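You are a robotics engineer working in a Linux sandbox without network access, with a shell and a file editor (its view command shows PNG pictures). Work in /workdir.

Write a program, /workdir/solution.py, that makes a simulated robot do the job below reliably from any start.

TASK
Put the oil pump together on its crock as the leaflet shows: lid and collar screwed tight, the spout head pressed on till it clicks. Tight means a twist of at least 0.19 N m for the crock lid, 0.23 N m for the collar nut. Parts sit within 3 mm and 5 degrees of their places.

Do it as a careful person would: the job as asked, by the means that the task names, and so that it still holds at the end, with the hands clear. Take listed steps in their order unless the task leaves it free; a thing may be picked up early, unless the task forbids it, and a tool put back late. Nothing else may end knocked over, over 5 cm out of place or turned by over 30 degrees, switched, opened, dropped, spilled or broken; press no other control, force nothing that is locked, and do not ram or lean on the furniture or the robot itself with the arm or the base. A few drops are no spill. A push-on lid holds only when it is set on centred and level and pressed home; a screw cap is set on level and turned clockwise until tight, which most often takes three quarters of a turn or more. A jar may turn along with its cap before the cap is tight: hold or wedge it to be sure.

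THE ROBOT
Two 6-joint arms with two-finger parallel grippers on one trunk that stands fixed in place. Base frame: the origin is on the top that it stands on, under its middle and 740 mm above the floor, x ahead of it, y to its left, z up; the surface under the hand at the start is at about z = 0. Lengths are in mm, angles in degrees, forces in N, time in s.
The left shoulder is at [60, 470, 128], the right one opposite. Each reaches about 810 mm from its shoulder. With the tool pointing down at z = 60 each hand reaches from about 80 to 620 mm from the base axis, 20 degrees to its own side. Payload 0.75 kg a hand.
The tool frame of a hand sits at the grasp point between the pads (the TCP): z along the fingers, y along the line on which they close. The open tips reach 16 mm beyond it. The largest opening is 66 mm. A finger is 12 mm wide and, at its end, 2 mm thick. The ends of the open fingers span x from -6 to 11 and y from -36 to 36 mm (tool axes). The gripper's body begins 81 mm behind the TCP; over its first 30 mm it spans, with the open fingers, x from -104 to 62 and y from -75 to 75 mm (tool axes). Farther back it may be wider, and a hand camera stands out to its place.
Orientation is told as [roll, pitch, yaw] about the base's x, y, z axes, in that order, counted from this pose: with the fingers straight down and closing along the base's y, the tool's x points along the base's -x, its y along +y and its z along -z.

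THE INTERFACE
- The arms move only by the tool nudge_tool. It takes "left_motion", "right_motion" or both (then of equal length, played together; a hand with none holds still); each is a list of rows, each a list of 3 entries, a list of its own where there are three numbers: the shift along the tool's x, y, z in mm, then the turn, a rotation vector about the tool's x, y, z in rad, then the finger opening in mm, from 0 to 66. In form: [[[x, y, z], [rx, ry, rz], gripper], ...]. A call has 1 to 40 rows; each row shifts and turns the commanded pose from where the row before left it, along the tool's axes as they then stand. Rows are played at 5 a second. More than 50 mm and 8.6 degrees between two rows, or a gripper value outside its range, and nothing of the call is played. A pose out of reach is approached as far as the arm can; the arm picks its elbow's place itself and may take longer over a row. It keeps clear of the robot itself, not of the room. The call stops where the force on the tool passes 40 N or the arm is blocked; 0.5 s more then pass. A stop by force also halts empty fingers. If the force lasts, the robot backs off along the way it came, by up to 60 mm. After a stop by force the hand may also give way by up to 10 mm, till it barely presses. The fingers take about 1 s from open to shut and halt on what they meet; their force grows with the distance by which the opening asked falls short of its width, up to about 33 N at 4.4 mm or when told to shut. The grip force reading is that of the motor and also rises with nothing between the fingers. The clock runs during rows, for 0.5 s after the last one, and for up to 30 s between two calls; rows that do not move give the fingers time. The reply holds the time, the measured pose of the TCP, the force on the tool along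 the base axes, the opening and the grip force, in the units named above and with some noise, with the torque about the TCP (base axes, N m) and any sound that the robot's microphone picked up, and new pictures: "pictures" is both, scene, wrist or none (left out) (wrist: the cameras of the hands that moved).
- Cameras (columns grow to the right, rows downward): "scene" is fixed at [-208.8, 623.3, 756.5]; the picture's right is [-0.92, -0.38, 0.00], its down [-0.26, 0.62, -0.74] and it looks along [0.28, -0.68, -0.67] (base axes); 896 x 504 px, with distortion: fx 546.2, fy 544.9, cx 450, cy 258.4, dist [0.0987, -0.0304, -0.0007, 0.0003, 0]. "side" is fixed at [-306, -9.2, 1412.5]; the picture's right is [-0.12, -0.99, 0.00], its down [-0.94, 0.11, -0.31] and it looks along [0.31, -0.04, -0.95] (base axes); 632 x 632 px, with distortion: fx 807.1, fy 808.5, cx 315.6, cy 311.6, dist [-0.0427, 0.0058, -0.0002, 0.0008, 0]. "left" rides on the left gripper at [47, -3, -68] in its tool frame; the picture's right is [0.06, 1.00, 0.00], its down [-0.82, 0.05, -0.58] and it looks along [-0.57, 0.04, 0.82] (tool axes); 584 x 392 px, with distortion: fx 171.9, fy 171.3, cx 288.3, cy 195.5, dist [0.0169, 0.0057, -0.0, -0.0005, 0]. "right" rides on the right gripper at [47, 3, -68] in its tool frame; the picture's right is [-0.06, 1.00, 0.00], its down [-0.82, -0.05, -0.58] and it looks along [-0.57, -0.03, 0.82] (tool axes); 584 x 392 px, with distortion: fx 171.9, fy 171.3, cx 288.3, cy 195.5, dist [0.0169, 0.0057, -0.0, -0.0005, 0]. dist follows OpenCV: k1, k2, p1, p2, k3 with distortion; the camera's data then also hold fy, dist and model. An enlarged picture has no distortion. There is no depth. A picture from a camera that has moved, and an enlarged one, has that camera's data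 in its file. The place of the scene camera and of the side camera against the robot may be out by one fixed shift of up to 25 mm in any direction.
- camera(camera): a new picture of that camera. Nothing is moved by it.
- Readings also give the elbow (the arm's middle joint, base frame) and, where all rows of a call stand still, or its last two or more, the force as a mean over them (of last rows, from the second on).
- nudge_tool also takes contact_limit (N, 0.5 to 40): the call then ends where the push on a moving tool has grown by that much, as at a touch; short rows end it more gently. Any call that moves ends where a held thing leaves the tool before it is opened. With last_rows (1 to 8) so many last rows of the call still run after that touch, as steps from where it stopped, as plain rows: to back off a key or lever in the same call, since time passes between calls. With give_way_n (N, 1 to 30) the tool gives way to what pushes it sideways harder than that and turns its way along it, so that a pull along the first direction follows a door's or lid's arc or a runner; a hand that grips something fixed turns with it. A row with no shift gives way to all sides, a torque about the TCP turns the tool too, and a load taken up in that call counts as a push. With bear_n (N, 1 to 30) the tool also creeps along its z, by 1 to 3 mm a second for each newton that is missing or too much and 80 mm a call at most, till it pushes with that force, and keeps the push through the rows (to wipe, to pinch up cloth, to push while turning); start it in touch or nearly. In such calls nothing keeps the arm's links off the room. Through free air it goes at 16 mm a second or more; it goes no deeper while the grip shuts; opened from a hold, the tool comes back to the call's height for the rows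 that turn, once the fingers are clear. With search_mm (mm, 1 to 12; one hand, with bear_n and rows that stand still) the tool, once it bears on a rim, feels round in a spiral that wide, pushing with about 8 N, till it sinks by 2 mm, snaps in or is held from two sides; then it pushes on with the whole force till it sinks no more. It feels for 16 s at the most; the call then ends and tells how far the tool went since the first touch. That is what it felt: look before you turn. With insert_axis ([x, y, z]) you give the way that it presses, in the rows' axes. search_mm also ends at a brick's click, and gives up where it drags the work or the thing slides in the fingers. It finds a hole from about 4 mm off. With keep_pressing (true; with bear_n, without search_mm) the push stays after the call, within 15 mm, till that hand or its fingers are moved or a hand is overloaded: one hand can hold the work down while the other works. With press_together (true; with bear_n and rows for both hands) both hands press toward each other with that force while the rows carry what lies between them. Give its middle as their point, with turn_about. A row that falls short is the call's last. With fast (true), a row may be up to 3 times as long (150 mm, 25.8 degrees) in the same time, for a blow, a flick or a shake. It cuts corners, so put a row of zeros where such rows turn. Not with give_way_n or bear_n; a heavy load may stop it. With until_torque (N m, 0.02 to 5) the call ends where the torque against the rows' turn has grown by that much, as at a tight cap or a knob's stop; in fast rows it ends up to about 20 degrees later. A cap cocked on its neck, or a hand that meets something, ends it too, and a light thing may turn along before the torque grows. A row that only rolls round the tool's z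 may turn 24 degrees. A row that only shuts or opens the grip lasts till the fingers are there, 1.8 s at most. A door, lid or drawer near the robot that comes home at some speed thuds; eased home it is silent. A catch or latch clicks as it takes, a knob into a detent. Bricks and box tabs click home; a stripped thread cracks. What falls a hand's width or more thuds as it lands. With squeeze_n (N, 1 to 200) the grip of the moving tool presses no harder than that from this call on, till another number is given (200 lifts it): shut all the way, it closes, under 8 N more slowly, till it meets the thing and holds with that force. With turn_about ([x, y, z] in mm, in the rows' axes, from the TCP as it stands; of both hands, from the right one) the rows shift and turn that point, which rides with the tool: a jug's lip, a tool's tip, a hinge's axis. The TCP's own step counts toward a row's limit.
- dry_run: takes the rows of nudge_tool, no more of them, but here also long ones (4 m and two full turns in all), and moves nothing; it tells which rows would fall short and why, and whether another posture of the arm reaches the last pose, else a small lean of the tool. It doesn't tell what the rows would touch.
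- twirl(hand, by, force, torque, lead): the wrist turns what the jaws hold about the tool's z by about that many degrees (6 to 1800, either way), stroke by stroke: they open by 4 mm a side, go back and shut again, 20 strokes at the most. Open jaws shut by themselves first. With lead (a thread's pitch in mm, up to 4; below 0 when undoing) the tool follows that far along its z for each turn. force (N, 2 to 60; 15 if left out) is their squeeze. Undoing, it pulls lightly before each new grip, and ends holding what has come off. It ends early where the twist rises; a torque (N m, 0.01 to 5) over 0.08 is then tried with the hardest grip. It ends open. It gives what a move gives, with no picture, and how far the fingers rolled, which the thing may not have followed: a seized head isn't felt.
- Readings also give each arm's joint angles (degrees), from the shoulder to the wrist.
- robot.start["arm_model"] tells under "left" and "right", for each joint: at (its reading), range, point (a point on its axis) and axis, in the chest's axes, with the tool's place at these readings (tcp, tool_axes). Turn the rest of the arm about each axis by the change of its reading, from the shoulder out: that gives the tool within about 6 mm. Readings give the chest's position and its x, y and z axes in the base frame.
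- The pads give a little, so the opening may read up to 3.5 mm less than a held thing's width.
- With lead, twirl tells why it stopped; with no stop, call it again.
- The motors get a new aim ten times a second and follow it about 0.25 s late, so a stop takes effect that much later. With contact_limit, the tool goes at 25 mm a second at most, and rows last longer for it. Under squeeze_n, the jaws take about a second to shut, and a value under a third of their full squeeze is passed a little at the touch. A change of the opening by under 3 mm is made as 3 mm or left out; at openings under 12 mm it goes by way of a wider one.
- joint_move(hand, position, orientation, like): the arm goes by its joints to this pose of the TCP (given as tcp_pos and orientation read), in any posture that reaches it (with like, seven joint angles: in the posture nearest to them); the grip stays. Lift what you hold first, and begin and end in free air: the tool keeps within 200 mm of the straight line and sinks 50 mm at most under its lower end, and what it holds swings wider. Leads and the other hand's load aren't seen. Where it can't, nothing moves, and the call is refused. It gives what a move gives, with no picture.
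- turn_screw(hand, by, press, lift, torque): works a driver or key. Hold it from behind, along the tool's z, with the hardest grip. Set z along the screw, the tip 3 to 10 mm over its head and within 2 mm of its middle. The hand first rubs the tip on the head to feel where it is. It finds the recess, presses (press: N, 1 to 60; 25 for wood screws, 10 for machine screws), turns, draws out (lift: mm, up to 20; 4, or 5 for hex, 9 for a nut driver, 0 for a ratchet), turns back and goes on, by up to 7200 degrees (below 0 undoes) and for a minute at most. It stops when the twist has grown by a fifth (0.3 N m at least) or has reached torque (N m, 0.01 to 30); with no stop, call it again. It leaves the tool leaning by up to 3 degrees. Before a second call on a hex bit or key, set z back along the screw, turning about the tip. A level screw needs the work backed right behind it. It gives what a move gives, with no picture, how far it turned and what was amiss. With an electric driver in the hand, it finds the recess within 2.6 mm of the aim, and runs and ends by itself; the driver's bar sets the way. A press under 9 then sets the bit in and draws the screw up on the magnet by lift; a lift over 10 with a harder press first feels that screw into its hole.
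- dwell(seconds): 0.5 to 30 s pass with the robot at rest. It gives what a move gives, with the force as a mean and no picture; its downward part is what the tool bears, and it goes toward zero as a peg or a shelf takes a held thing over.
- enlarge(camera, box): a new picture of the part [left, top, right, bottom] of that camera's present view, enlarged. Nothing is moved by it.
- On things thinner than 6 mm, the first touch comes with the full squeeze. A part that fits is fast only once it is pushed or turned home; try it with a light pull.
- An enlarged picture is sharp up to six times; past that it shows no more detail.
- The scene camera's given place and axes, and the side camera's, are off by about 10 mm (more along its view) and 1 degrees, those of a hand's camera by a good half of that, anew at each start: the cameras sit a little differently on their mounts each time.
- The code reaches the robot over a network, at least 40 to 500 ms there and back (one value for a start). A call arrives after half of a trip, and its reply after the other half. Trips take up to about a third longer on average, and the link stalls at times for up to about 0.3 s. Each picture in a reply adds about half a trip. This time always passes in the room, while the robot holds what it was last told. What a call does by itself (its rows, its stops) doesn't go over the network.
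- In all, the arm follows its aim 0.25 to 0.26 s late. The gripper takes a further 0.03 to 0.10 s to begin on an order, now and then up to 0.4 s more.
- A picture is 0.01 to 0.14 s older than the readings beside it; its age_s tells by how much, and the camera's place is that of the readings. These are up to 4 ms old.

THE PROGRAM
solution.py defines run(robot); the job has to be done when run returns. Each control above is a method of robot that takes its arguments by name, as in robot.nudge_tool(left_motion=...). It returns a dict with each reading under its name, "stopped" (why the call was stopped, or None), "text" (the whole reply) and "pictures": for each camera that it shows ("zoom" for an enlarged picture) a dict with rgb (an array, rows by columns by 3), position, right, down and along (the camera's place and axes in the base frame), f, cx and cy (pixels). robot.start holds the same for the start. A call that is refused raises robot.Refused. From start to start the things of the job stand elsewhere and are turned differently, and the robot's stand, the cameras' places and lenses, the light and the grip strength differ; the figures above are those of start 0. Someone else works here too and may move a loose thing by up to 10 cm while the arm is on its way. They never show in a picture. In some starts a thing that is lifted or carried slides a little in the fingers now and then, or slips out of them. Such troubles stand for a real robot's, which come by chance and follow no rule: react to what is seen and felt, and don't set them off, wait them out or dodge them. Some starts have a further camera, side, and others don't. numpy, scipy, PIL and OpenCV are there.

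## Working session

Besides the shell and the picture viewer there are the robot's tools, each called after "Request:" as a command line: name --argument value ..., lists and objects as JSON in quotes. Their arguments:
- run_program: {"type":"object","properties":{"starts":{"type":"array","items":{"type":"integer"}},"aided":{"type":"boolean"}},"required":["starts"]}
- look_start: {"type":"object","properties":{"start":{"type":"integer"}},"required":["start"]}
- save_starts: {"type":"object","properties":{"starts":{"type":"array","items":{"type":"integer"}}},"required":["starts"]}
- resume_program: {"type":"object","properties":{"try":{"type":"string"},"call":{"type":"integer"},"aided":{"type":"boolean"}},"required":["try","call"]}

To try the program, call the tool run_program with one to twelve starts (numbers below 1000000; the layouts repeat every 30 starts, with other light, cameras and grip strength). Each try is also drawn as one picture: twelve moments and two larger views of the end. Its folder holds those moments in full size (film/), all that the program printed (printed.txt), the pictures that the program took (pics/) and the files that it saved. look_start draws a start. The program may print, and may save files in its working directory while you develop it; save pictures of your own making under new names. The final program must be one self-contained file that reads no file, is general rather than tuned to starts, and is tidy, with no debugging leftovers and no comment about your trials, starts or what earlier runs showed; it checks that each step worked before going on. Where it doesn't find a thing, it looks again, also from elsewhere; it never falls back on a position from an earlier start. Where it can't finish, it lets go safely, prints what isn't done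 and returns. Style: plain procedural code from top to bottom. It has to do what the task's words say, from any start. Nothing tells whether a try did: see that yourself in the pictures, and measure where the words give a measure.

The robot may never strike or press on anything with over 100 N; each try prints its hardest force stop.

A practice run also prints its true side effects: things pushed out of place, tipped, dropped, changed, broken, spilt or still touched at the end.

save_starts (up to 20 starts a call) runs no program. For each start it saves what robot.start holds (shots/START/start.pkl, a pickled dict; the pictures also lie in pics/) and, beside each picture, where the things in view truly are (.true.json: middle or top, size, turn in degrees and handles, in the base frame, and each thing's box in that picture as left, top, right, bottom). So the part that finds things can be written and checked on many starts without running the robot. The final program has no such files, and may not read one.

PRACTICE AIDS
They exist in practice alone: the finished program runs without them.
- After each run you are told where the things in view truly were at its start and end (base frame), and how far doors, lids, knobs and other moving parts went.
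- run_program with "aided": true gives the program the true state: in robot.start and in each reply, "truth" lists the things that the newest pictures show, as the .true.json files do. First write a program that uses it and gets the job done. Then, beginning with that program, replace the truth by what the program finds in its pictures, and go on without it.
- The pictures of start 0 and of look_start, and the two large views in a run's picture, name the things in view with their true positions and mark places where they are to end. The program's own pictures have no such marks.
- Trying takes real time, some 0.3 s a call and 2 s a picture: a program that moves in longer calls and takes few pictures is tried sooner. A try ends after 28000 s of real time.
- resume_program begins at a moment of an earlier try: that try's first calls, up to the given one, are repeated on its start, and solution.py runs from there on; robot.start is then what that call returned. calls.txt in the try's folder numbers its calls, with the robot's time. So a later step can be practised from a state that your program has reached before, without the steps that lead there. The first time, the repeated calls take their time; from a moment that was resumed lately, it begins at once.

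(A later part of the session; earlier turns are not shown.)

View /workdir/runs/002_start0/pics/001_zoom.png

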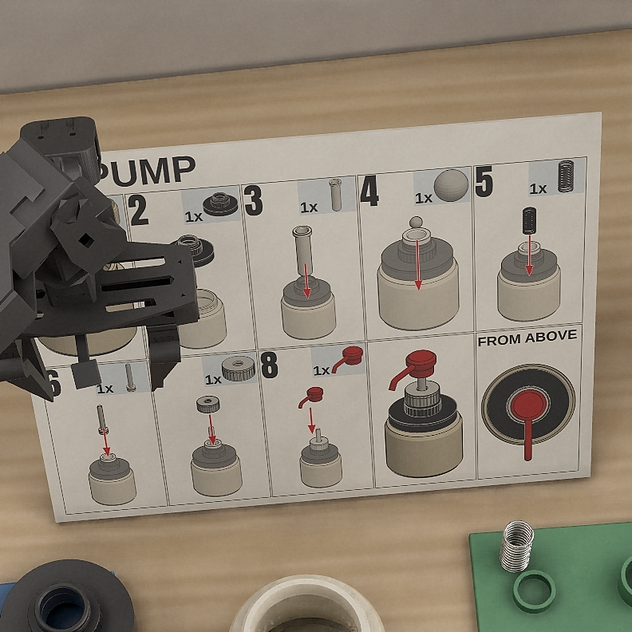

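View /workdir/runs/002_start0/pics/002_zoom.png

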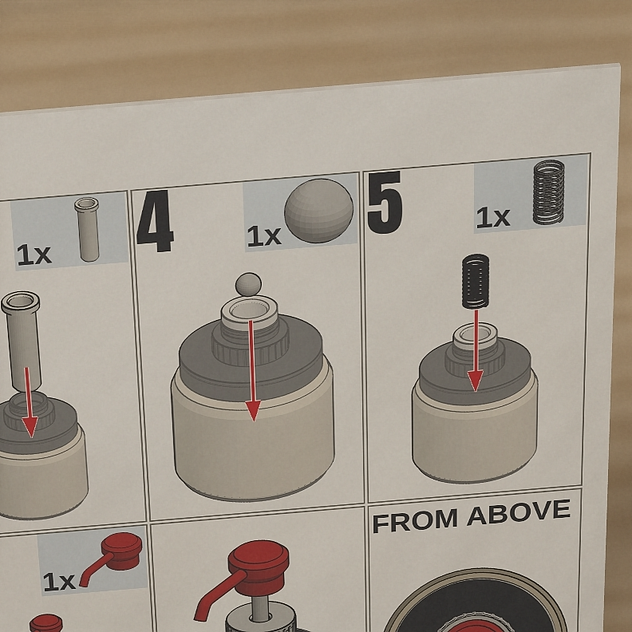

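View /workdir/runs/002_start0/pics/003_zoom.png

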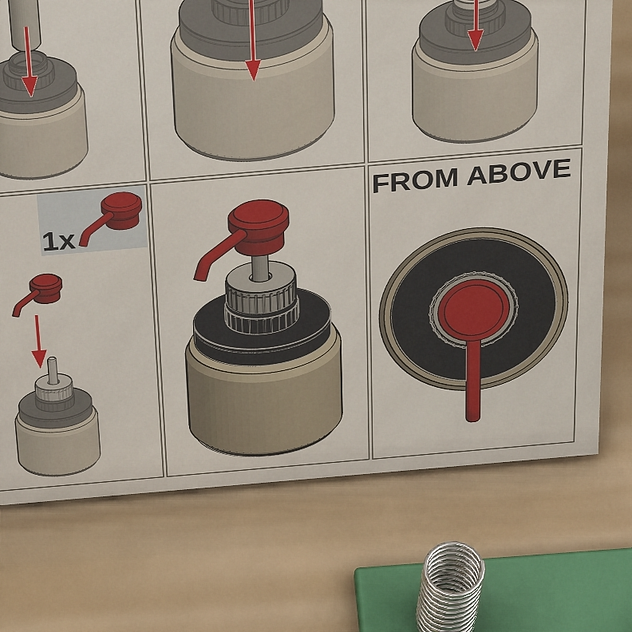

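View /workdir/runs/002_start0/pics/004_zoom.png

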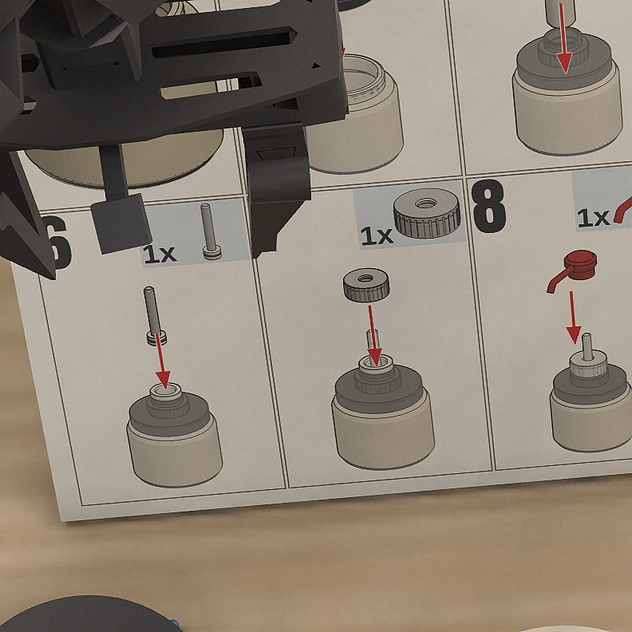

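View /workdir/runs/002_start0/pics/006_zoom.png

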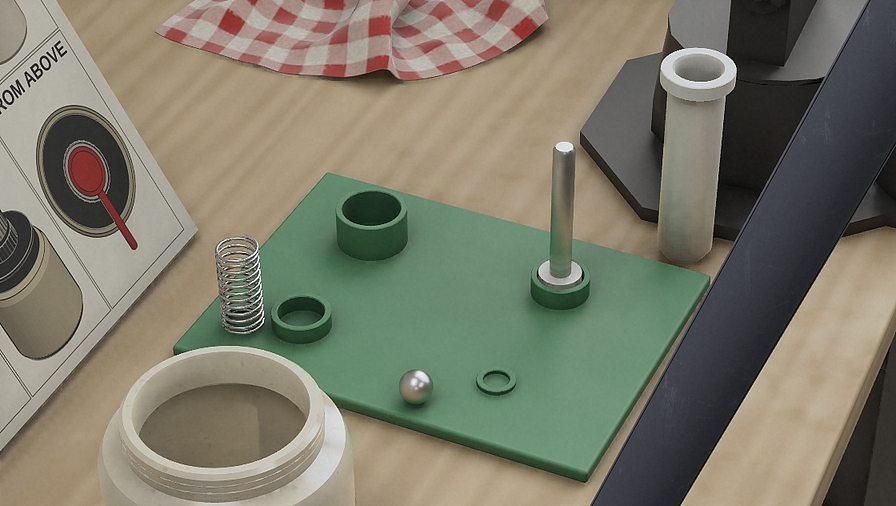

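View /workdir/runs/002_start0/pics/007_zoom.png

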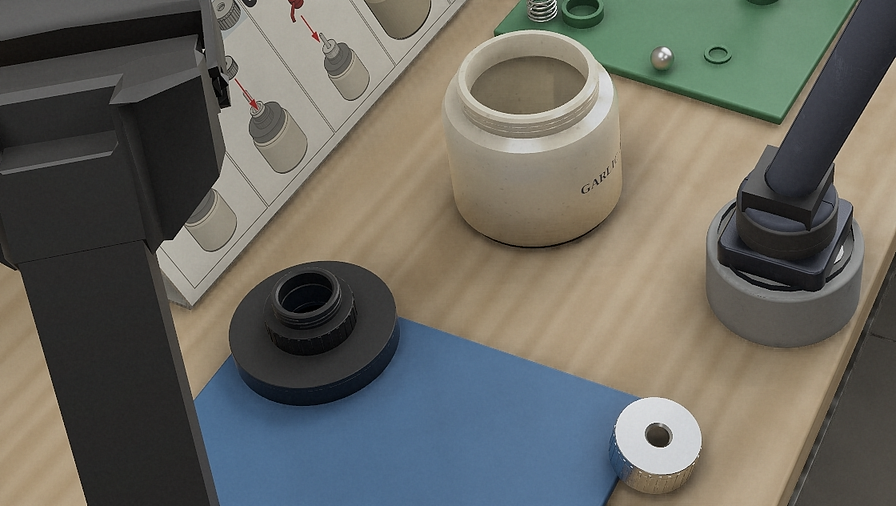

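View /workdir/runs/002_start0/pics/009_zoom.png

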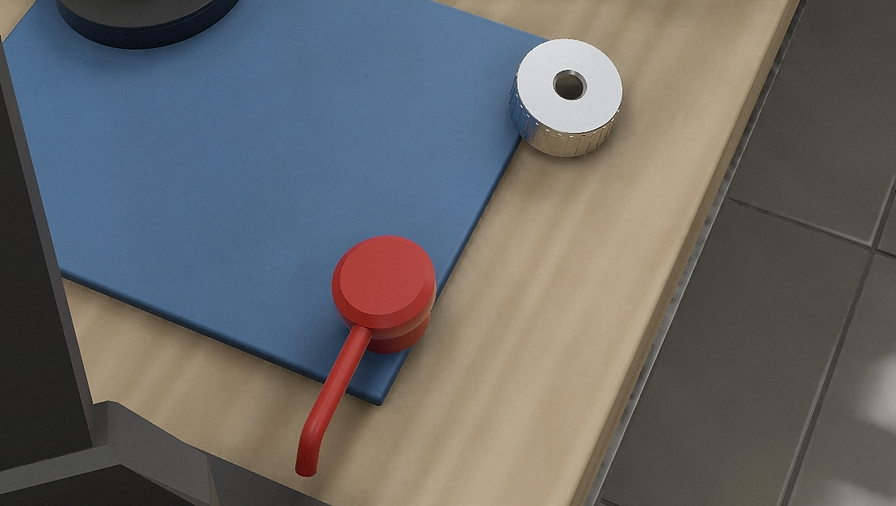

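```bash
cd /workdir; cat > tab.py <<'E'
import json,glob,pickle,sys
import numpy as np
N=range(20)
T={}
for s in N:
    d={}
    for f in glob.glob(f'shots/{s}/pics/*.true.json'):
        for t in json.load(open(f))['things']: d[t['name']]=t
    T[s]=d
names=sorted({n for d in T.values() for n in d})
for n in names:
    print(n)
    for s in N:
        t=T[s].get(n)
        if t: print('  ',s,t['centre'],t.get('size'),t.get('yaw'),t.get('tilt'),t.get('foot_top_z'))
for s in N:
    st=pickle.load(open(f'shots/{s}/start.pkl','rb'))
    print(s,st['left_tcp_pos'],st['left_orientation'],st['right_tcp_pos'],st['right_orientation'],st['chest position'],[(k,np.round(v['position']).tolist(),v['f'],v['rgb'].shape[:2]) for k,v in st['pictures'].items() if k in('scene','side')], st['pictures']['left']['f'], st['pictures']['left']['rgb'].shape)
E
python3 tab.py
```

```text
blue drying board
   0 [167.0, 220.0, 4.0] [200.0, 260.0, 8.0] -90.0 0 [0.0, 8.0]
   1 [167.0, 220.0, 4.0] [200.0, 260.0, 8.0] -90.0 0 [0.0, 8.0]
   2 [167.0, 220.0, 4.0] [200.0, 260.0, 8.0] -90.0 0 [0.0, 8.0]
   3 [167.0, 220.0, 4.0] [200.0, 260.0, 8.0] -90.0 0 [0.0, 8.0]
   4 [171.0, 229.0, 4.0] [200.0, 260.0, 8.0] -93.0 0 [0.0, 8.0]
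   5 [117.0, 220.0, 4.0] [200.0, 260.0, 8.0] -90.0 0 [0.0, 8.0]
   6 [125.0, 227.0, 4.0] [200.0, 260.0, 8.0] -86.0 0 [0.0, 8.0]
   7 [167.0, 220.0, 4.0] [200.0, 260.0, 8.0] -90.0 0 [0.0, 8.0]
   8 [121.0, 217.0, 4.0] [200.0, 260.0, 8.0] -81.0 0 [0.0, 8.0]
   9 [167.0, 220.0, 4.0] [200.0, 260.0, 8.0] -90.0 0 [0.0, 8.0]
   10 [167.0, 222.0, 4.0] [200.0, 260.0, 8.0] -93.0 0 [0.0, 8.0]
   11 [169.0, 215.0, 4.0] [200.0, 260.0, 8.0] -86.0 0 [0.0, 8.0]
   12 [167.0, 220.0, 4.0] [200.0, 260.0, 8.0] -90.0 0 [0.0, 8.0]
   13 [167.0, 220.0, 4.0] [200.0, 260.0, 8.0] -90.0 0 [0.0, 8.0]
   14 [145.0, 203.0, 4.0] [200.0, 260.0, 8.0] -97.0 0 [0.0, 8.0]
   15 [169.0, 221.0, 4.0] [200.0, 260.0, 8.0] -86.0 0 [0.0, 8.0]
   16 [167.0, 220.0, 4.0] [200.0, 260.0, 8.0] -90.0 0 [0.0, 8.0]
   17 [167.0, 220.0, 4.0] [200.0, 260.0, 8.0] -90.0 0 [0.0, 8.0]
   18 [167.0, 220.0, 4.0] [200.0, 260.0, 8.0] -90.0 0 [0.0, 8.0]
   19 [164.0, 228.0, 4.0] [200.0, 260.0, 8.0] -96.0 0 [0.0, 8.0]
collar nut
   0 [23.0, 155.0, 16.0] [51.0, 51.0, 22.0] 78.0 13 [-1.0, 34.0]
   1 [131.0, 85.0, 11.0] [51.0, 51.0, 22.0] -100.0 0 [0.0, 23.0]
   2 [23.0, 164.0, 16.0] [51.0, 51.0, 22.0] -150.0 13 [-2.0, 35.0]
   3 [104.0, 88.0, 11.0] [51.0, 51.0, 22.0] -90.0 0 [0.0, 23.0]
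   4 [112.0, 138.0, 19.0] [51.0, 51.0, 22.0] 173.0 0 [8.0, 31.0]
   5 [218.0, 107.0, 17.0] [51.0, 51.0, 22.0] 53.0 13 [-2.0, 35.0]
   6 [82.0, 238.0, 19.0] [51.0, 51.0, 22.0] -81.0 0 [8.0, 31.0]
   7 [266.0, 129.0, 19.0] [51.0, 51.0, 22.0] 86.0 0 [8.0, 31.0]
   8 [218.0, 97.0, 11.0] [51.0, 51.0, 22.0] 64.0 0 [0.0, 23.0]
   9 [108.0, 164.0, 19.0] [51.0, 51.0, 22.0] 77.0 0 [8.0, 31.0]
   10 [127.0, 114.0, 17.0] [51.0, 51.0, 22.0] -99.0 14 [-1.0, 35.0]
   11 [58.0, 136.0, 19.0] [51.0, 51.0, 22.0] 64.0 0 [8.0, 31.0]
   12 [101.0, 199.0, 19.0] [51.0, 51.0, 22.0] 105.0 0 [8.0, 31.0]
   13 [268.0, 108.0, 17.0] [51.0, 51.0, 22.0] -64.0 13 [-2.0, 35.0]
   14 [41.0, 167.0, 19.0] [51.0, 51.0, 22.0] -179.0 0 [8.0, 31.0]
   15 [32.0, 178.0, 17.0] [51.0, 51.0, 22.0] -153.0 15 [-2.0, 36.0]
   16 [28.0, 219.0, 17.0] [51.0, 51.0, 22.0] -100.0 15 [-1.0, 36.0]
   17 [138.0, 148.0, 19.0] [51.0, 51.0, 22.0] 59.0 0 [8.0, 31.0]
   18 [39.0, 167.0, 19.0] [51.0, 51.0, 22.0] -107.0 0 [8.0, 31.0]
   19 [89.0, 148.0, 19.0] [51.0, 51.0, 22.0] 175.0 0 [8.0, 31.0]
crock lid
   0 [252.0, 157.0, 31.0] [102.0, 102.0, 46.0] 111.0 0 [8.0, 54.0]
   1 [227.0, 220.0, 31.0] [102.0, 102.0, 46.0] -90.0 0 [8.0, 54.0]
   2 [223.0, 122.0, 31.0] [102.0, 102.0, 46.0] -26.0 0 [8.0, 54.0]
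   3 [225.0, 186.0, 31.0] [102.0, 102.0, 46.0] -170.0 0 [8.0, 54.0]
   4 [242.0, 137.0, 31.0] [102.0, 102.0, 46.0] 15.0 0 [8.0, 54.0]
   5 [177.0, 220.0, 31.0] [102.0, 102.0, 46.0] -90.0 0 [8.0, 54.0]
   6 [175.0, 123.0, 30.0] [102.0, 102.0, 46.0] 108.0 9 [-2.0, 62.0]
   7 [227.0, 220.0, 31.0] [102.0, 102.0, 46.0] -90.0 0 [8.0, 54.0]
   8 [71.0, 154.0, 31.0] [102.0, 102.0, 46.0] 17.0 0 [8.0, 54.0]
   9 [224.0, 198.0, 31.0] [102.0, 102.0, 46.0] 125.0 0 [8.0, 54.0]
   10 [227.0, 219.0, 31.0] [102.0, 102.0, 46.0] -93.0 0 [8.0, 54.0]
   11 [236.0, 152.0, 31.0] [102.0, 102.0, 46.0] -20.0 0 [8.0, 54.0]
   12 [224.0, 127.0, 31.0] [102.0, 102.0, 46.0] 113.0 0 [8.0, 54.0]
   13 [227.0, 220.0, 31.0] [102.0, 102.0, 46.0] -90.0 0 [8.0, 54.0]
   14 [178.0, 126.0, 31.0] [102.0, 102.0, 46.0] 6.0 0 [8.0, 54.0]
   15 [213.0, 167.0, 31.0] [102.0, 102.0, 46.0] 19.0 0 [8.0, 54.0]
   16 [224.0, 181.0, 31.0] [102.0, 102.0, 46.0] -147.0 0 [8.0, 54.0]
   17 [254.0, 156.0, 31.0] [102.0, 102.0, 46.0] -171.0 0 [8.0, 54.0]
   18 [227.0, 220.0, 31.0] [102.0, 102.0, 46.0] -90.0 0 [8.0, 54.0]
   19 [223.0, 222.0, 31.0] [102.0, 102.0, 46.0] -96.0 0 [8.0, 54.0]
green drying board
   0 [171.0, -241.0, 15.0] [180.0, 240.0, 30.0] -93.0 0 [0.0, 30.0]
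   1 [167.0, -250.0, 15.0] [180.0, 240.0, 30.0] -90.0 0 [0.0, 30.0]
   2 [167.0, -250.0, 15.0] [180.0, 240.0, 30.0] -90.0 0 [0.0, 30.0]
   3 [167.0, -250.0, 15.0] [180.0, 240.0, 30.0] -90.0 0 [0.0, 30.0]
   4 [157.0, -227.0, 15.0] [180.0, 240.0, 30.0] -93.0 0 [0.0, 30.0]
   5 [130.0, -260.0, 15.0] [180.0, 240.0, 30.0] -92.0 0 [0.0, 30.0]
   6 [160.0, -262.0, 15.0] [180.0, 240.0, 30.0] -84.0 0 [0.0, 30.0]
   7 [167.0, -250.0, 15.0] [180.0, 240.0, 30.0] -90.0 0 [0.0, 30.0]
   8 [141.0, -228.0, 15.0] [180.0, 240.0, 30.0] -76.0 0 [0.0, 30.0]
   9 [177.0, -252.0, 15.0] [180.0, 240.0, 30.0] -77.0 0 [0.0, 30.0]
   10 [166.0, -264.0, 15.0] [180.0, 240.0, 30.0] -90.0 0 [0.0, 30.0]
   11 [152.0, -253.0, 15.0] [180.0, 240.0, 30.0] -89.0 0 [0.0, 30.0]
   12 [167.0, -250.0, 15.0] [180.0, 240.0, 30.0] -90.0 0 [0.0, 30.0]
   13 [167.0, -250.0, 15.0] [180.0, 240.0, 30.0] -90.0 0 [0.0, 30.0]
   14 [167.0, -250.0, 15.0] [180.0, 240.0, 30.0] -90.0 0 [0.0, 30.0]
   15 [167.0, -250.0, 15.0] [180.0, 240.0, 30.0] -90.0 0 [0.0, 30.0]
   16 [167.0, -250.0, 15.0] [180.0, 240.0, 30.0] -90.0 0 [0.0, 30.0]
   17 [167.0, -250.0, 15.0] [180.0, 240.0, 30.0] -90.0 0 [0.0, 30.0]
   18 [181.0, -254.0, 15.0] [180.0, 240.0, 30.0] -87.0 0 [0.0, 30.0]
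   19 [167.0, -250.0, 15.0] [180.0, 240.0, 30.0] -90.0 0 [0.0, 30.0]
napkin
   0 [362.0, -571.0, 16.0] None None None None
   2 [362.0, -571.0, 16.0] None None None None
   14 [362.0, -571.0, 16.0] None None None None
oil pump leaflet
   0 [434.0, -51.0, 133.0] [420.0, 193.0, 265.0] -92.0 0 [0.0, 265.0]
   1 [435.0, -29.0, 133.0] [420.0, 193.0, 265.0] -97.0 0 [0.0, 265.0]
   2 [436.0, -15.0, 133.0] [420.0, 193.0, 265.0] -88.0 0 [0.0, 265.0]
   3 [439.0, 55.0, 133.0] [420.0, 193.0, 265.0] -98.0 0 [0.0, 265.0]
   4 [443.0, -5.0, 133.0] [420.0, 193.0, 265.0] -95.0 0 [0.0, 265.0]
   5 [378.0, 11.0, 133.0] [420.0, 193.0, 265.0] -90.0 0 [0.0, 265.0]
   6 [436.0, -57.0, 133.0] [420.0, 193.0, 265.0] -89.0 0 [0.0, 265.0]
   7 [439.0, -57.0, 133.0] [420.0, 193.0, 265.0] -98.0 0 [0.0, 265.0]
   8 [423.0, -46.0, 133.0] [420.0, 193.0, 265.0] -90.0 0 [0.0, 265.0]
   9 [443.0, -24.0, 133.0] [420.0, 193.0, 265.0] -92.0 0 [0.0, 265.0]
   10 [439.0, 37.0, 133.0] [420.0, 193.0, 265.0] -86.0 0 [0.0, 265.0]
   11 [436.0, 68.0, 133.0] [420.0, 193.0, 265.0] -88.0 0 [0.0, 265.0]
   12 [435.0, 63.0, 133.0] [420.0, 193.0, 265.0] -84.0 0 [0.0, 265.0]
   13 [422.0, 4.0, 133.0] [420.0, 193.0, 265.0] -88.0 0 [0.0, 265.0]
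   14 [445.0, -79.0, 133.0] [420.0, 193.0, 265.0] -85.0 0 [0.0, 265.0]
   15 [439.0, -17.0, 133.0] [420.0, 193.0, 265.0] -95.0 0 [0.0, 265.0]
   16 [430.0, 46.0, 133.0] [420.0, 193.0, 265.0] -86.0 0 [0.0, 265.0]
   17 [434.0, -16.0, 133.0] [420.0, 193.0, 265.0] -91.0 0 [0.0, 265.0]
   18 [441.0, -30.0, 133.0] [420.0, 193.0, 265.0] -90.0 0 [0.0, 265.0]
   19 [437.0, -110.0, 133.0] [420.0, 193.0, 265.0] -86.0 0 [0.0, 265.0]
piston rod
   0 [119.0, -278.0, 56.0] [24.0, 24.0, 95.0] -95.0 0 [8.0, 103.0]
   1 [117.0, -290.0, 56.0] [24.0, 24.0, 95.0] -90.0 0 [8.0, 103.0]
   2 [117.0, -290.0, 56.0] [24.0, 24.0, 95.0] -90.0 0 [8.0, 103.0]
   3 [117.0, -290.0, 56.0] [24.0, 24.0, 95.0] -90.0 0 [8.0, 103.0]
   4 [105.0, -264.0, 56.0] [24.0, 24.0, 95.0] -93.0 0 [8.0, 103.0]
   5 [79.0, -298.0, 56.0] [24.0, 24.0, 95.0] -92.0 0 [8.0, 103.0]
   6 [115.0, -307.0, 56.0] [24.0, 24.0, 95.0] -84.0 0 [8.0, 103.0]
   7 [117.0, -290.0, 56.0] [24.0, 24.0, 95.0] -90.0 0 [8.0, 103.0]
   8 [102.0, -279.0, 56.0] [24.0, 24.0, 95.0] -76.0 0 [8.0, 103.0]
   9 [137.0, -302.0, 56.0] [24.0, 24.0, 95.0] -77.0 0 [8.0, 103.0]
   10 [116.0, -304.0, 56.0] [24.0, 24.0, 95.0] -90.0 0 [8.0, 103.0]
   11 [103.0, -294.0, 56.0] [24.0, 24.0, 95.0] -89.0 0 [8.0, 103.0]
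   12 [117.0, -290.0, 56.0] [24.0, 24.0, 95.0] -90.0 0 [8.0, 103.0]
   13 [117.0, -290.0, 56.0] [24.0, 24.0, 95.0] -90.0 0 [8.0, 103.0]
   14 [117.0, -290.0, 56.0] [24.0, 24.0, 95.0] -90.0 0 [8.0, 103.0]
   15 [117.0, -290.0, 56.0] [24.0, 24.0, 95.0] -90.0 0 [8.0, 103.0]
   16 [117.0, -290.0, 56.0] [24.0, 24.0, 95.0] -90.0 0 [8.0, 103.0]
   17 [117.0, -290.0, 56.0] [24.0, 24.0, 95.0] -90.0 0 [8.0, 103.0]
   18 [134.0, -297.0, 56.0] [24.0, 24.0, 95.0] -87.0 0 [8.0, 103.0]
   19 [117.0, -290.0, 56.0] [24.0, 24.0, 95.0] -90.0 0 [8.0, 103.0]
pump barrel
   0 [71.0, -350.0, 60.0] [40.0, 40.0, 120.0] -38.0 0 [0.0, 120.0]
   1 [170.0, -296.0, 68.0] [40.0, 40.0, 120.0] -62.0 0 [8.0, 128.0]
   2 [65.0, -248.0, 68.0] [40.0, 40.0, 120.0] 0.0 0 [8.0, 128.0]
   3 [49.0, -223.0, 68.0] [40.0, 40.0, 120.0] 72.0 0 [8.0, 128.0]
   4 [221.0, -374.0, 60.0] [40.0, 40.0, 120.0] -91.0 0 [0.0, 120.0]
   5 [27.0, -328.0, 68.0] [40.0, 40.0, 120.0] 167.0 0 [8.0, 128.0]
   6 [-23.0, -339.0, 15.0] [40.0, 40.0, 120.0] -84.0 90 [-10.0, 40.0]
   7 [16.0, -235.0, 60.0] [40.0, 40.0, 120.0] -55.0 0 [0.0, 120.0]
   8 [41.0, -262.0, 68.0] [40.0, 40.0, 120.0] -77.0 0 [8.0, 128.0]
   9 [255.0, -213.0, 68.0] [40.0, 40.0, 120.0] 39.0 0 [8.0, 128.0]
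   10 [72.0, -252.0, 68.0] [40.0, 40.0, 120.0] 87.0 0 [8.0, 128.0]
   11 [191.0, -258.0, 68.0] [40.0, 40.0, 120.0] -168.0 0 [8.0, 128.0]
   12 [-17.0, -329.0, 15.0] [40.0, 40.0, 120.0] -85.0 90 [-13.0, 44.0]
   13 [14.0, -246.0, 60.0] [40.0, 40.0, 120.0] 82.0 0 [0.0, 120.0]
   14 [273.0, -375.0, 60.0] [40.0, 40.0, 120.0] 162.0 0 [0.0, 120.0]
   15 [270.0, -368.0, 60.0] [40.0, 40.0, 120.0] -165.0 0 [0.0, 120.0]
   16 [29.0, -265.0, 60.0] [40.0, 40.0, 120.0] -122.0 0 [0.0, 120.0]
   17 [261.0, -430.0, 18.0] [40.0, 40.0, 120.0] -1.0 87 [-10.0, 45.0]
   18 [83.0, -306.0, 68.0] [40.0, 40.0, 120.0] -156.0 0 [8.0, 128.0]
   19 [232.0, -375.0, 60.0] [40.0, 40.0, 120.0] 166.0 0 [0.0, 120.0]
pump spring
   0 [267.0, -188.0, 34.0] [24.0, 24.0, 52.0] -82.0 0 [8.0, 60.0]
   1 [157.0, -171.0, 34.0] [24.0, 24.0, 52.0] 83.0 0 [8.0, 60.0]
   2 [232.0, -205.0, 34.0] [24.0, 24.0, 52.0] -90.0 0 [8.0, 60.0]
   3 [266.0, -180.0, 34.0] [24.0, 24.0, 52.0] 40.0 0 [8.0, 60.0]
   4 [13.0, -139.0, 12.0] [24.0, 24.0, 52.0] -99.0 90 [-4.0, 28.0]
   5 [237.0, -151.0, 26.0] [24.0, 24.0, 52.0] 72.0 0 [0.0, 52.0]
   6 [63.0, -150.0, 11.0] [24.0, 24.0, 52.0] 7.0 90 [-3.0, 26.0]
   7 [115.0, -166.0, 34.0] [24.0, 24.0, 52.0] 117.0 0 [8.0, 60.0]
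   8 [63.0, -170.0, 34.0] [24.0, 24.0, 52.0] 14.0 0 [8.0, 60.0]
   9 [16.0, -203.0, 11.0] [24.0, 24.0, 52.0] 98.0 90 [-5.0, 28.0]
   10 [134.0, -184.0, 34.0] [24.0, 24.0, 52.0] 83.0 0 [8.0, 60.0]
   11 [141.0, -202.0, 34.0] [24.0, 24.0, 52.0] -82.0 0 [8.0, 60.0]
   12 [232.0, -205.0, 34.0] [24.0, 24.0, 52.0] -90.0 0 [8.0, 60.0]
   13 [249.0, -182.0, 34.0] [24.0, 24.0, 52.0] -36.0 0 [8.0, 60.0]
   14 [324.0, -202.0, 12.0] [24.0, 24.0, 52.0] -95.0 90 [-4.0, 28.0]
   15 [232.0, -205.0, 34.0] [24.0, 24.0, 52.0] -90.0 0 [8.0, 60.0]
   16 [232.0, -205.0, 34.0] [24.0, 24.0, 52.0] -90.0 0 [8.0, 60.0]
   17 [309.0, -131.0, 11.0] [24.0, 24.0, 52.0] 151.0 90 [-3.0, 26.0]
   18 [183.0, -203.0, 34.0] [24.0, 24.0, 52.0] 114.0 0 [8.0, 60.0]
   19 [276.0, -163.0, 34.0] [24.0, 24.0, 52.0] -64.0 0 [8.0, 60.0]
spout head
   0 [50.0, 314.0, 25.0] [44.0, 104.0, 33.0] -177.0 0 [8.0, 41.0]
   1 [6.0, 307.0, 17.0] [44.0, 104.0, 33.0] -67.0 22 [-15.0, 48.0]
   2 [249.0, 287.0, 25.0] [44.0, 104.0, 33.0] 139.0 0 [8.0, 41.0]
   3 [4.0, 277.0, 17.0] [44.0, 104.0, 33.0] -120.0 13 [-11.0, 46.0]
   4 [153.0, 302.0, 25.0] [44.0, 104.0, 33.0] 80.0 0 [8.0, 41.0]
   5 [6.0, 273.0, 25.0] [44.0, 104.0, 33.0] -113.0 0 [8.0, 41.0]
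   6 [228.0, 364.0, 17.0] [44.0, 104.0, 33.0] 72.0 0 [0.0, 33.0]
   7 [98.0, 245.0, 25.0] [44.0, 104.0, 33.0] 25.0 0 [8.0, 41.0]
   8 [108.0, 321.0, 25.0] [44.0, 104.0, 33.0] -126.0 0 [8.0, 41.0]
   9 [18.0, 287.0, 17.0] [44.0, 104.0, 33.0] -26.0 25 [-15.0, 50.0]
   10 [76.0, 257.0, 25.0] [44.0, 104.0, 33.0] -59.0 0 [8.0, 41.0]
   11 [182.0, 288.0, 25.0] [44.0, 104.0, 33.0] -155.0 0 [8.0, 41.0]
   12 [195.0, 300.0, 25.0] [44.0, 104.0, 33.0] 151.0 0 [8.0, 41.0]
   13 [127.0, 320.0, 25.0] [44.0, 104.0, 33.0] -93.0 0 [8.0, 41.0]
   14 [57.0, 284.0, 25.0] [44.0, 104.0, 33.0] 106.0 0 [8.0, 41.0]
   15 [2.0, 305.0, 15.0] [44.0, 104.0, 33.0] -131.0 79 [-19.0, 49.0]
   16 [245.0, 348.0, 18.0] [44.0, 104.0, 33.0] 144.0 15 [-12.0, 48.0]
   17 [224.0, 298.0, 25.0] [44.0, 104.0, 33.0] -161.0 0 [8.0, 41.0]
   18 [231.0, 314.0, 25.0] [44.0, 104.0, 33.0] -85.0 0 [8.0, 41.0]
   19 [216.0, 316.0, 25.0] [44.0, 104.0, 33.0] -103.0 0 [8.0, 41.0]
stoneware crock
   0 [187.0, -20.0, 54.0] [116.0, 116.0, 108.0] -90.0 0 [0.0, 108.0]
   1 [187.0, -20.0, 54.0] [116.0, 116.0, 108.0] -90.0 0 [0.0, 108.0]
   2 [187.0, -20.0, 54.0] [116.0, 116.0, 108.0] -90.0 0 [0.0, 108.0]
   3 [187.0, -20.0, 54.0] [116.0, 116.0, 108.0] -90.0 0 [0.0, 108.0]
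   4 [187.0, -20.0, 54.0] [116.0, 116.0, 108.0] -90.0 0 [0.0, 108.0]
   5 [137.0, -20.0, 54.0] [116.0, 116.0, 108.0] -90.0 0 [0.0, 108.0]
   6 [187.0, -20.0, 54.0] [116.0, 116.0, 108.0] -90.0 0 [0.0, 108.0]
   7 [187.0, -20.0, 54.0] [116.0, 116.0, 108.0] -90.0 0 [0.0, 108.0]
   8 [187.0, -20.0, 54.0] [116.0, 116.0, 108.0] -90.0 0 [0.0, 108.0]
   9 [187.0, -20.0, 54.0] [116.0, 116.0, 108.0] -90.0 0 [0.0, 108.0]
   10 [187.0, -20.0, 54.0] [116.0, 116.0, 108.0] -90.0 0 [0.0, 108.0]
   11 [187.0, -20.0, 54.0] [116.0, 116.0, 108.0] -90.0 0 [0.0, 108.0]
   12 [187.0, -20.0, 54.0] [116.0, 116.0, 108.0] -90.0 0 [0.0, 108.0]
   13 [187.0, -20.0, 54.0] [116.0, 116.0, 108.0] -90.0 0 [0.0, 108.0]
   14 [187.0, -20.0, 54.0] [116.0, 116.0, 108.0] -90.0 0 [0.0, 108.0]
   15 [187.0, -20.0, 54.0] [116.0, 116.0, 108.0] -90.0 0 [0.0, 108.0]
   16 [187.0, -20.0, 54.0] [116.0, 116.0, 108.0] -90.0 0 [0.0, 108.0]
   17 [187.0, -20.0, 54.0] [116.0, 116.0, 108.0] -90.0 0 [0.0, 108.0]
   18 [187.0, -20.0, 54.0] [116.0, 116.0, 108.0] -90.0 0 [0.0, 108.0]
   19 [187.0, -20.0, 54.0] [116.0, 116.0, 108.0] -90.0 0 [0.0, 108.0]
valve ball
   0 [156.0, -165.0, 17.0] [18.0, 18.0, 18.0] 26.0 40 [3.0, 31.0]
   1 [283.0, -202.0, 17.0] [18.0, 18.0, 18.0] 152.0 0 [8.0, 26.0]
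   2 [181.0, -193.0, 17.0] [18.0, 18.0, 18.0] 105.0 0 [8.0, 26.0]
   3 [117.0, -205.0, 17.0] [18.0, 18.0, 18.0] -90.0 0 [8.0, 26.0]
   4 [156.0, -167.0, 17.0] [18.0, 18.0, 18.0] 74.0 0 [8.0, 26.0]
   5 [15.0, -154.0, 9.0] [18.0, 18.0, 18.0] 102.0 0 [0.0, 18.0]
   6 [136.0, -155.0, 9.0] [18.0, 18.0, 18.0] -104.0 0 [0.0, 18.0]
   7 [274.0, -203.0, 17.0] [18.0, 18.0, 18.0] 100.0 0 [8.0, 26.0]
   8 [295.0, -167.0, 9.0] [18.0, 18.0, 18.0] 56.0 0 [0.0, 18.0]
   9 [145.0, -172.0, 17.0] [18.0, 18.0, 18.0] -61.0 0 [8.0, 26.0]
   10 [64.0, -151.0, 9.0] [18.0, 18.0, 18.0] -53.0 0 [0.0, 18.0]
   11 [266.0, -203.0, 17.0] [18.0, 18.0, 18.0] 84.0 0 [8.0, 26.0]
   12 [80.0, -188.0, 17.0] [18.0, 18.0, 18.0] 11.0 0 [8.0, 26.0]
   13 [98.0, -168.0, 17.0] [18.0, 18.0, 18.0] -136.0 0 [8.0, 26.0]
   14 [78.0, -164.0, 17.0] [18.0, 18.0, 18.0] -100.0 0 [8.0, 26.0]
   15 [74.0, -178.0, 17.0] [18.0, 18.0, 18.0] -29.0 0 [8.0, 26.0]
   16 [83.0, -194.0, 17.0] [18.0, 18.0, 18.0] -30.0 0 [8.0, 26.0]
   17 [60.0, -173.0, 17.0] [18.0, 18.0, 18.0] 156.0 0 [8.0, 26.0]
   18 [46.0, -153.0, 9.0] [18.0, 18.0, 18.0] -114.0 0 [0.0, 18.0]
   19 [93.0, -175.0, 17.0] [18.0, 18.0, 18.0] -179.0 0 [8.0, 26.0]
0 [339.1, 96.2, 244.8] [0.7, 0.7, -0.3] [395.8, -469.5, 239.0] [-0.1, 0.9, 0.0] [0.1, 0.1, 127.9] [('scene', [-209.0, 623.0, 756.0], 546.2, (504, 896)), ('side', [-306.0, -9.0, 1412.0], 807.1, (632, 632))] 171.9 (392, 584, 3)
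1 [322.7, 143.6, 245.2] [0.8, 0.6, -0.3] [341.3, -90.1, 245.0] [-0.7, 0.5, 0.3] [-0.0, 0.1, 128.0] [('scene', [-351.0, -523.0, 702.0], 675.6, (504, 896)), ('side', [39.0, 101.0, 1044.0], 541.5, (632, 632))] 171.9 (392, 584, 3)
2 [325.4, 136.5, 245.5] [0.8, 0.5, -0.3] [351.1, -226.2, 246.0] [-0.6, 0.5, 0.2] [0.0, -0.2, 127.8] [('scene', [-174.0, -572.0, 686.0], 617.0, (504, 896)), ('side', [-116.0, 210.0, 960.0], 684.0, (632, 632))] 171.9 (392, 584, 3)
3 [322.5, 143.2, 245.7] [0.7, 0.6, -0.1] [319.3, -150.2, 245.7] [-0.5, 0.6, 0.3] [0.0, -0.1, 128.0] [('scene', [-378.0, -502.0, 665.0], 675.6, (504, 896)), ('side', [-85.0, 28.0, 1010.0], 647.3, (632, 632))] 171.9 (392, 584, 3)
4 [337.5, 102.1, 244.7] [0.8, 0.5, -0.4] [306.8, -174.8, 246.1] [-0.6, 0.5, 0.3] [0.0, 0.0, 128.1] [('scene', [-313.0, -446.0, 794.0], 675.6, (504, 896)), ('side', [-43.0, 195.0, 981.0], 541.2, (632, 632))] 171.9 (392, 584, 3)
5 [337.9, 100.9, 244.8] [0.8, 0.5, -0.3] [313.4, -162.0, 245.9] [-0.7, 0.6, 0.2] [-0.1, 0.1, 128.0] [('scene', [-366.0, -470.0, 766.0], 586.1, (504, 896)), ('side', [-20.0, 0.0, 1034.0], 482.5, (632, 632))] 171.9 (392, 584, 3)
6 [329.2, 126.8, 245.2] [0.7, 0.5, -0.1] [316.9, -153.4, 246.0] [-0.4, 0.6, 0.4] [0.0, 0.1, 128.1] [('scene', [-385.0, -512.0, 725.0], 507.7, (504, 896)), ('side', [-346.0, 39.0, 1347.0], 726.7, (632, 632))] 171.9 (392, 584, 3)
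7 [302.1, 184.0, 300.0] [0.7, 0.5, -0.1] [331.5, -120.4, 244.9] [-0.8, 0.6, 0.3] [-0.1, -0.0, 127.8] [('scene', [-381.0, -495.0, 629.0], 668.0, (504, 896)), ('side', [-169.0, -46.0, 958.0], 556.6, (632, 632))] 171.9 (392, 584, 3)
8 [311.1, 166.9, 245.6] [0.7, 0.5, -0.2] [275.9, -85.4, 292.3] [-0.7, 0.3, 0.1] [-0.1, -0.1, 128.1] [('scene', [-249.0, 524.0, 790.0], 577.4, (504, 896)), ('side', [-330.0, -4.0, 1307.0], 807.1, (632, 632))] 171.9 (392, 584, 3)
9 [322.5, 143.4, 245.6] [0.7, 0.5, -0.3] [270.7, -100.1, 291.6] [-0.8, 0.4, 0.3] [-0.0, -0.1, 128.0] [('scene', [-651.0, 762.0, 762.0], 675.6, (504, 896)), ('side', [-108.0, 56.0, 1011.0], 665.9, (632, 632))] 171.9 (392, 584, 3)
10 [312.0, 165.0, 245.7] [0.7, 0.6, -0.2] [339.4, -96.4, 245.2] [-0.7, 0.6, 0.3] [0.1, -0.1, 128.0] [('scene', [-266.0, 364.0, 810.0], 569.2, (504, 896)), ('side', [64.0, -138.0, 984.0], 639.5, (632, 632))] 171.9 (392, 584, 3)
11 [328.2, 128.7, 245.2] [0.8, 0.6, -0.3] [325.0, -137.7, 245.8] [-0.7, 0.5, 0.2] [0.1, -0.0, 128.0] [('scene', [-164.0, -426.0, 772.0], 568.4, (504, 896)), ('side', [-85.0, 255.0, 914.0], 614.8, (632, 632))] 171.9 (392, 584, 3)
12 [272.7, 96.0, 294.8] [0.7, 0.4, -0.3] [315.1, -157.7, 245.6] [-0.7, 0.5, 0.3] [0.0, -0.0, 128.0] [('scene', [-456.0, 443.0, 709.0], 675.6, (504, 896)), ('side', [-235.0, -11.0, 1004.0], 543.7, (632, 632))] 171.9 (392, 584, 3)
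13 [322.0, 144.5, 245.2] [0.7, 0.6, -0.3] [271.0, -99.1, 293.2] [-0.8, 0.4, 0.3] [-0.1, -0.1, 127.9] [('scene', [-343.0, 518.0, 718.0], 621.4, (504, 896)), ('side', [-309.0, -112.0, 1304.0], 807.1, (632, 632))] 171.9 (392, 584, 3)
14 [344.3, 73.6, 244.0] [0.8, 0.6, -0.3] [406.8, -322.9, 246.0] [-0.4, 0.8, 0.2] [0.1, -0.1, 127.9] [('scene', [-212.0, 400.0, 852.0], 439.9, (504, 896)), ('side', [-126.0, -221.0, 995.0], 529.9, (632, 632))] 171.9 (392, 584, 3)
15 [345.6, 68.0, 244.4] [0.7, 0.6, -0.3] [300.9, -185.3, 275.2] [-0.6, 0.5, 0.3] [-0.0, -0.1, 128.0] [('scene', [-302.0, 500.0, 782.0], 478.7, (504, 896)), ('side', [-371.0, 44.0, 1328.0], 807.1, (632, 632))] 171.9 (392, 584, 3)
16 [314.1, 160.8, 269.0] [0.7, 0.5, -0.1] [329.5, -124.5, 245.0] [-0.6, 0.5, 0.3] [-0.0, 0.1, 128.0] [('scene', [-454.0, 597.0, 618.0], 675.6, (504, 896)), ('side', [-359.0, 32.0, 1335.0], 807.1, (632, 632))] 171.9 (392, 584, 3)
17 [336.8, 103.7, 244.9] [0.7, 0.5, -0.3] [299.9, -187.0, 299.8] [-0.5, 0.5, 0.3] [-0.1, -0.2, 128.1] [('scene', [-236.0, 529.0, 738.0], 567.6, (504, 896)), ('side', [-168.0, -158.0, 1027.0], 675.6, (632, 632))] 171.9 (392, 584, 3)
18 [330.1, 124.3, 245.5] [0.7, 0.5, -0.2] [337.0, -104.5, 244.9] [-0.7, 0.5, 0.2] [-0.1, -0.1, 128.0] [('scene', [-519.0, -572.0, 1023.0], 675.6, (504, 896)), ('side', [-62.0, 87.0, 1006.0], 567.7, (632, 632))] 171.9 (392, 584, 3)
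19 [318.0, 152.4, 245.9] [0.6, 0.6, -0.3] [328.5, -129.1, 245.5] [-0.7, 0.5, 0.2] [0.1, -0.2, 128.0] [('scene', [-220.0, 589.0, 609.0], 583.5, (504, 896)), ('side', [-127.0, 67.0, 973.0], 486.3, (632, 632))] 171.9 (392, 584, 3)
```

```bash
cd /workdir; mkdir -p v; cat > sheet.py <<'E'
import pickle,cv2,numpy as np
for k in range(5):
    rows=[]
    for s in range(4*k,4*k+4):
        st=pickle.load(open(f'shots/{s}/start.pkl','rb'))
        p=st['pictures']
        a=p['scene']['rgb']; b=cv2.resize(p['side']['rgb'],(504,504),interpolation=cv2.INTER_AREA)
        im=np.hstack([a,b]).copy()
        cv2.putText(im,str(s),(5,30),0,1,(255,255,0),2)
        rows.append(im)
    cv2.imwrite(f'v/sheet{k}.png',np.vstack(rows)[...,::-1])
E
python3 sheet.py
```

```text
(no output)
```

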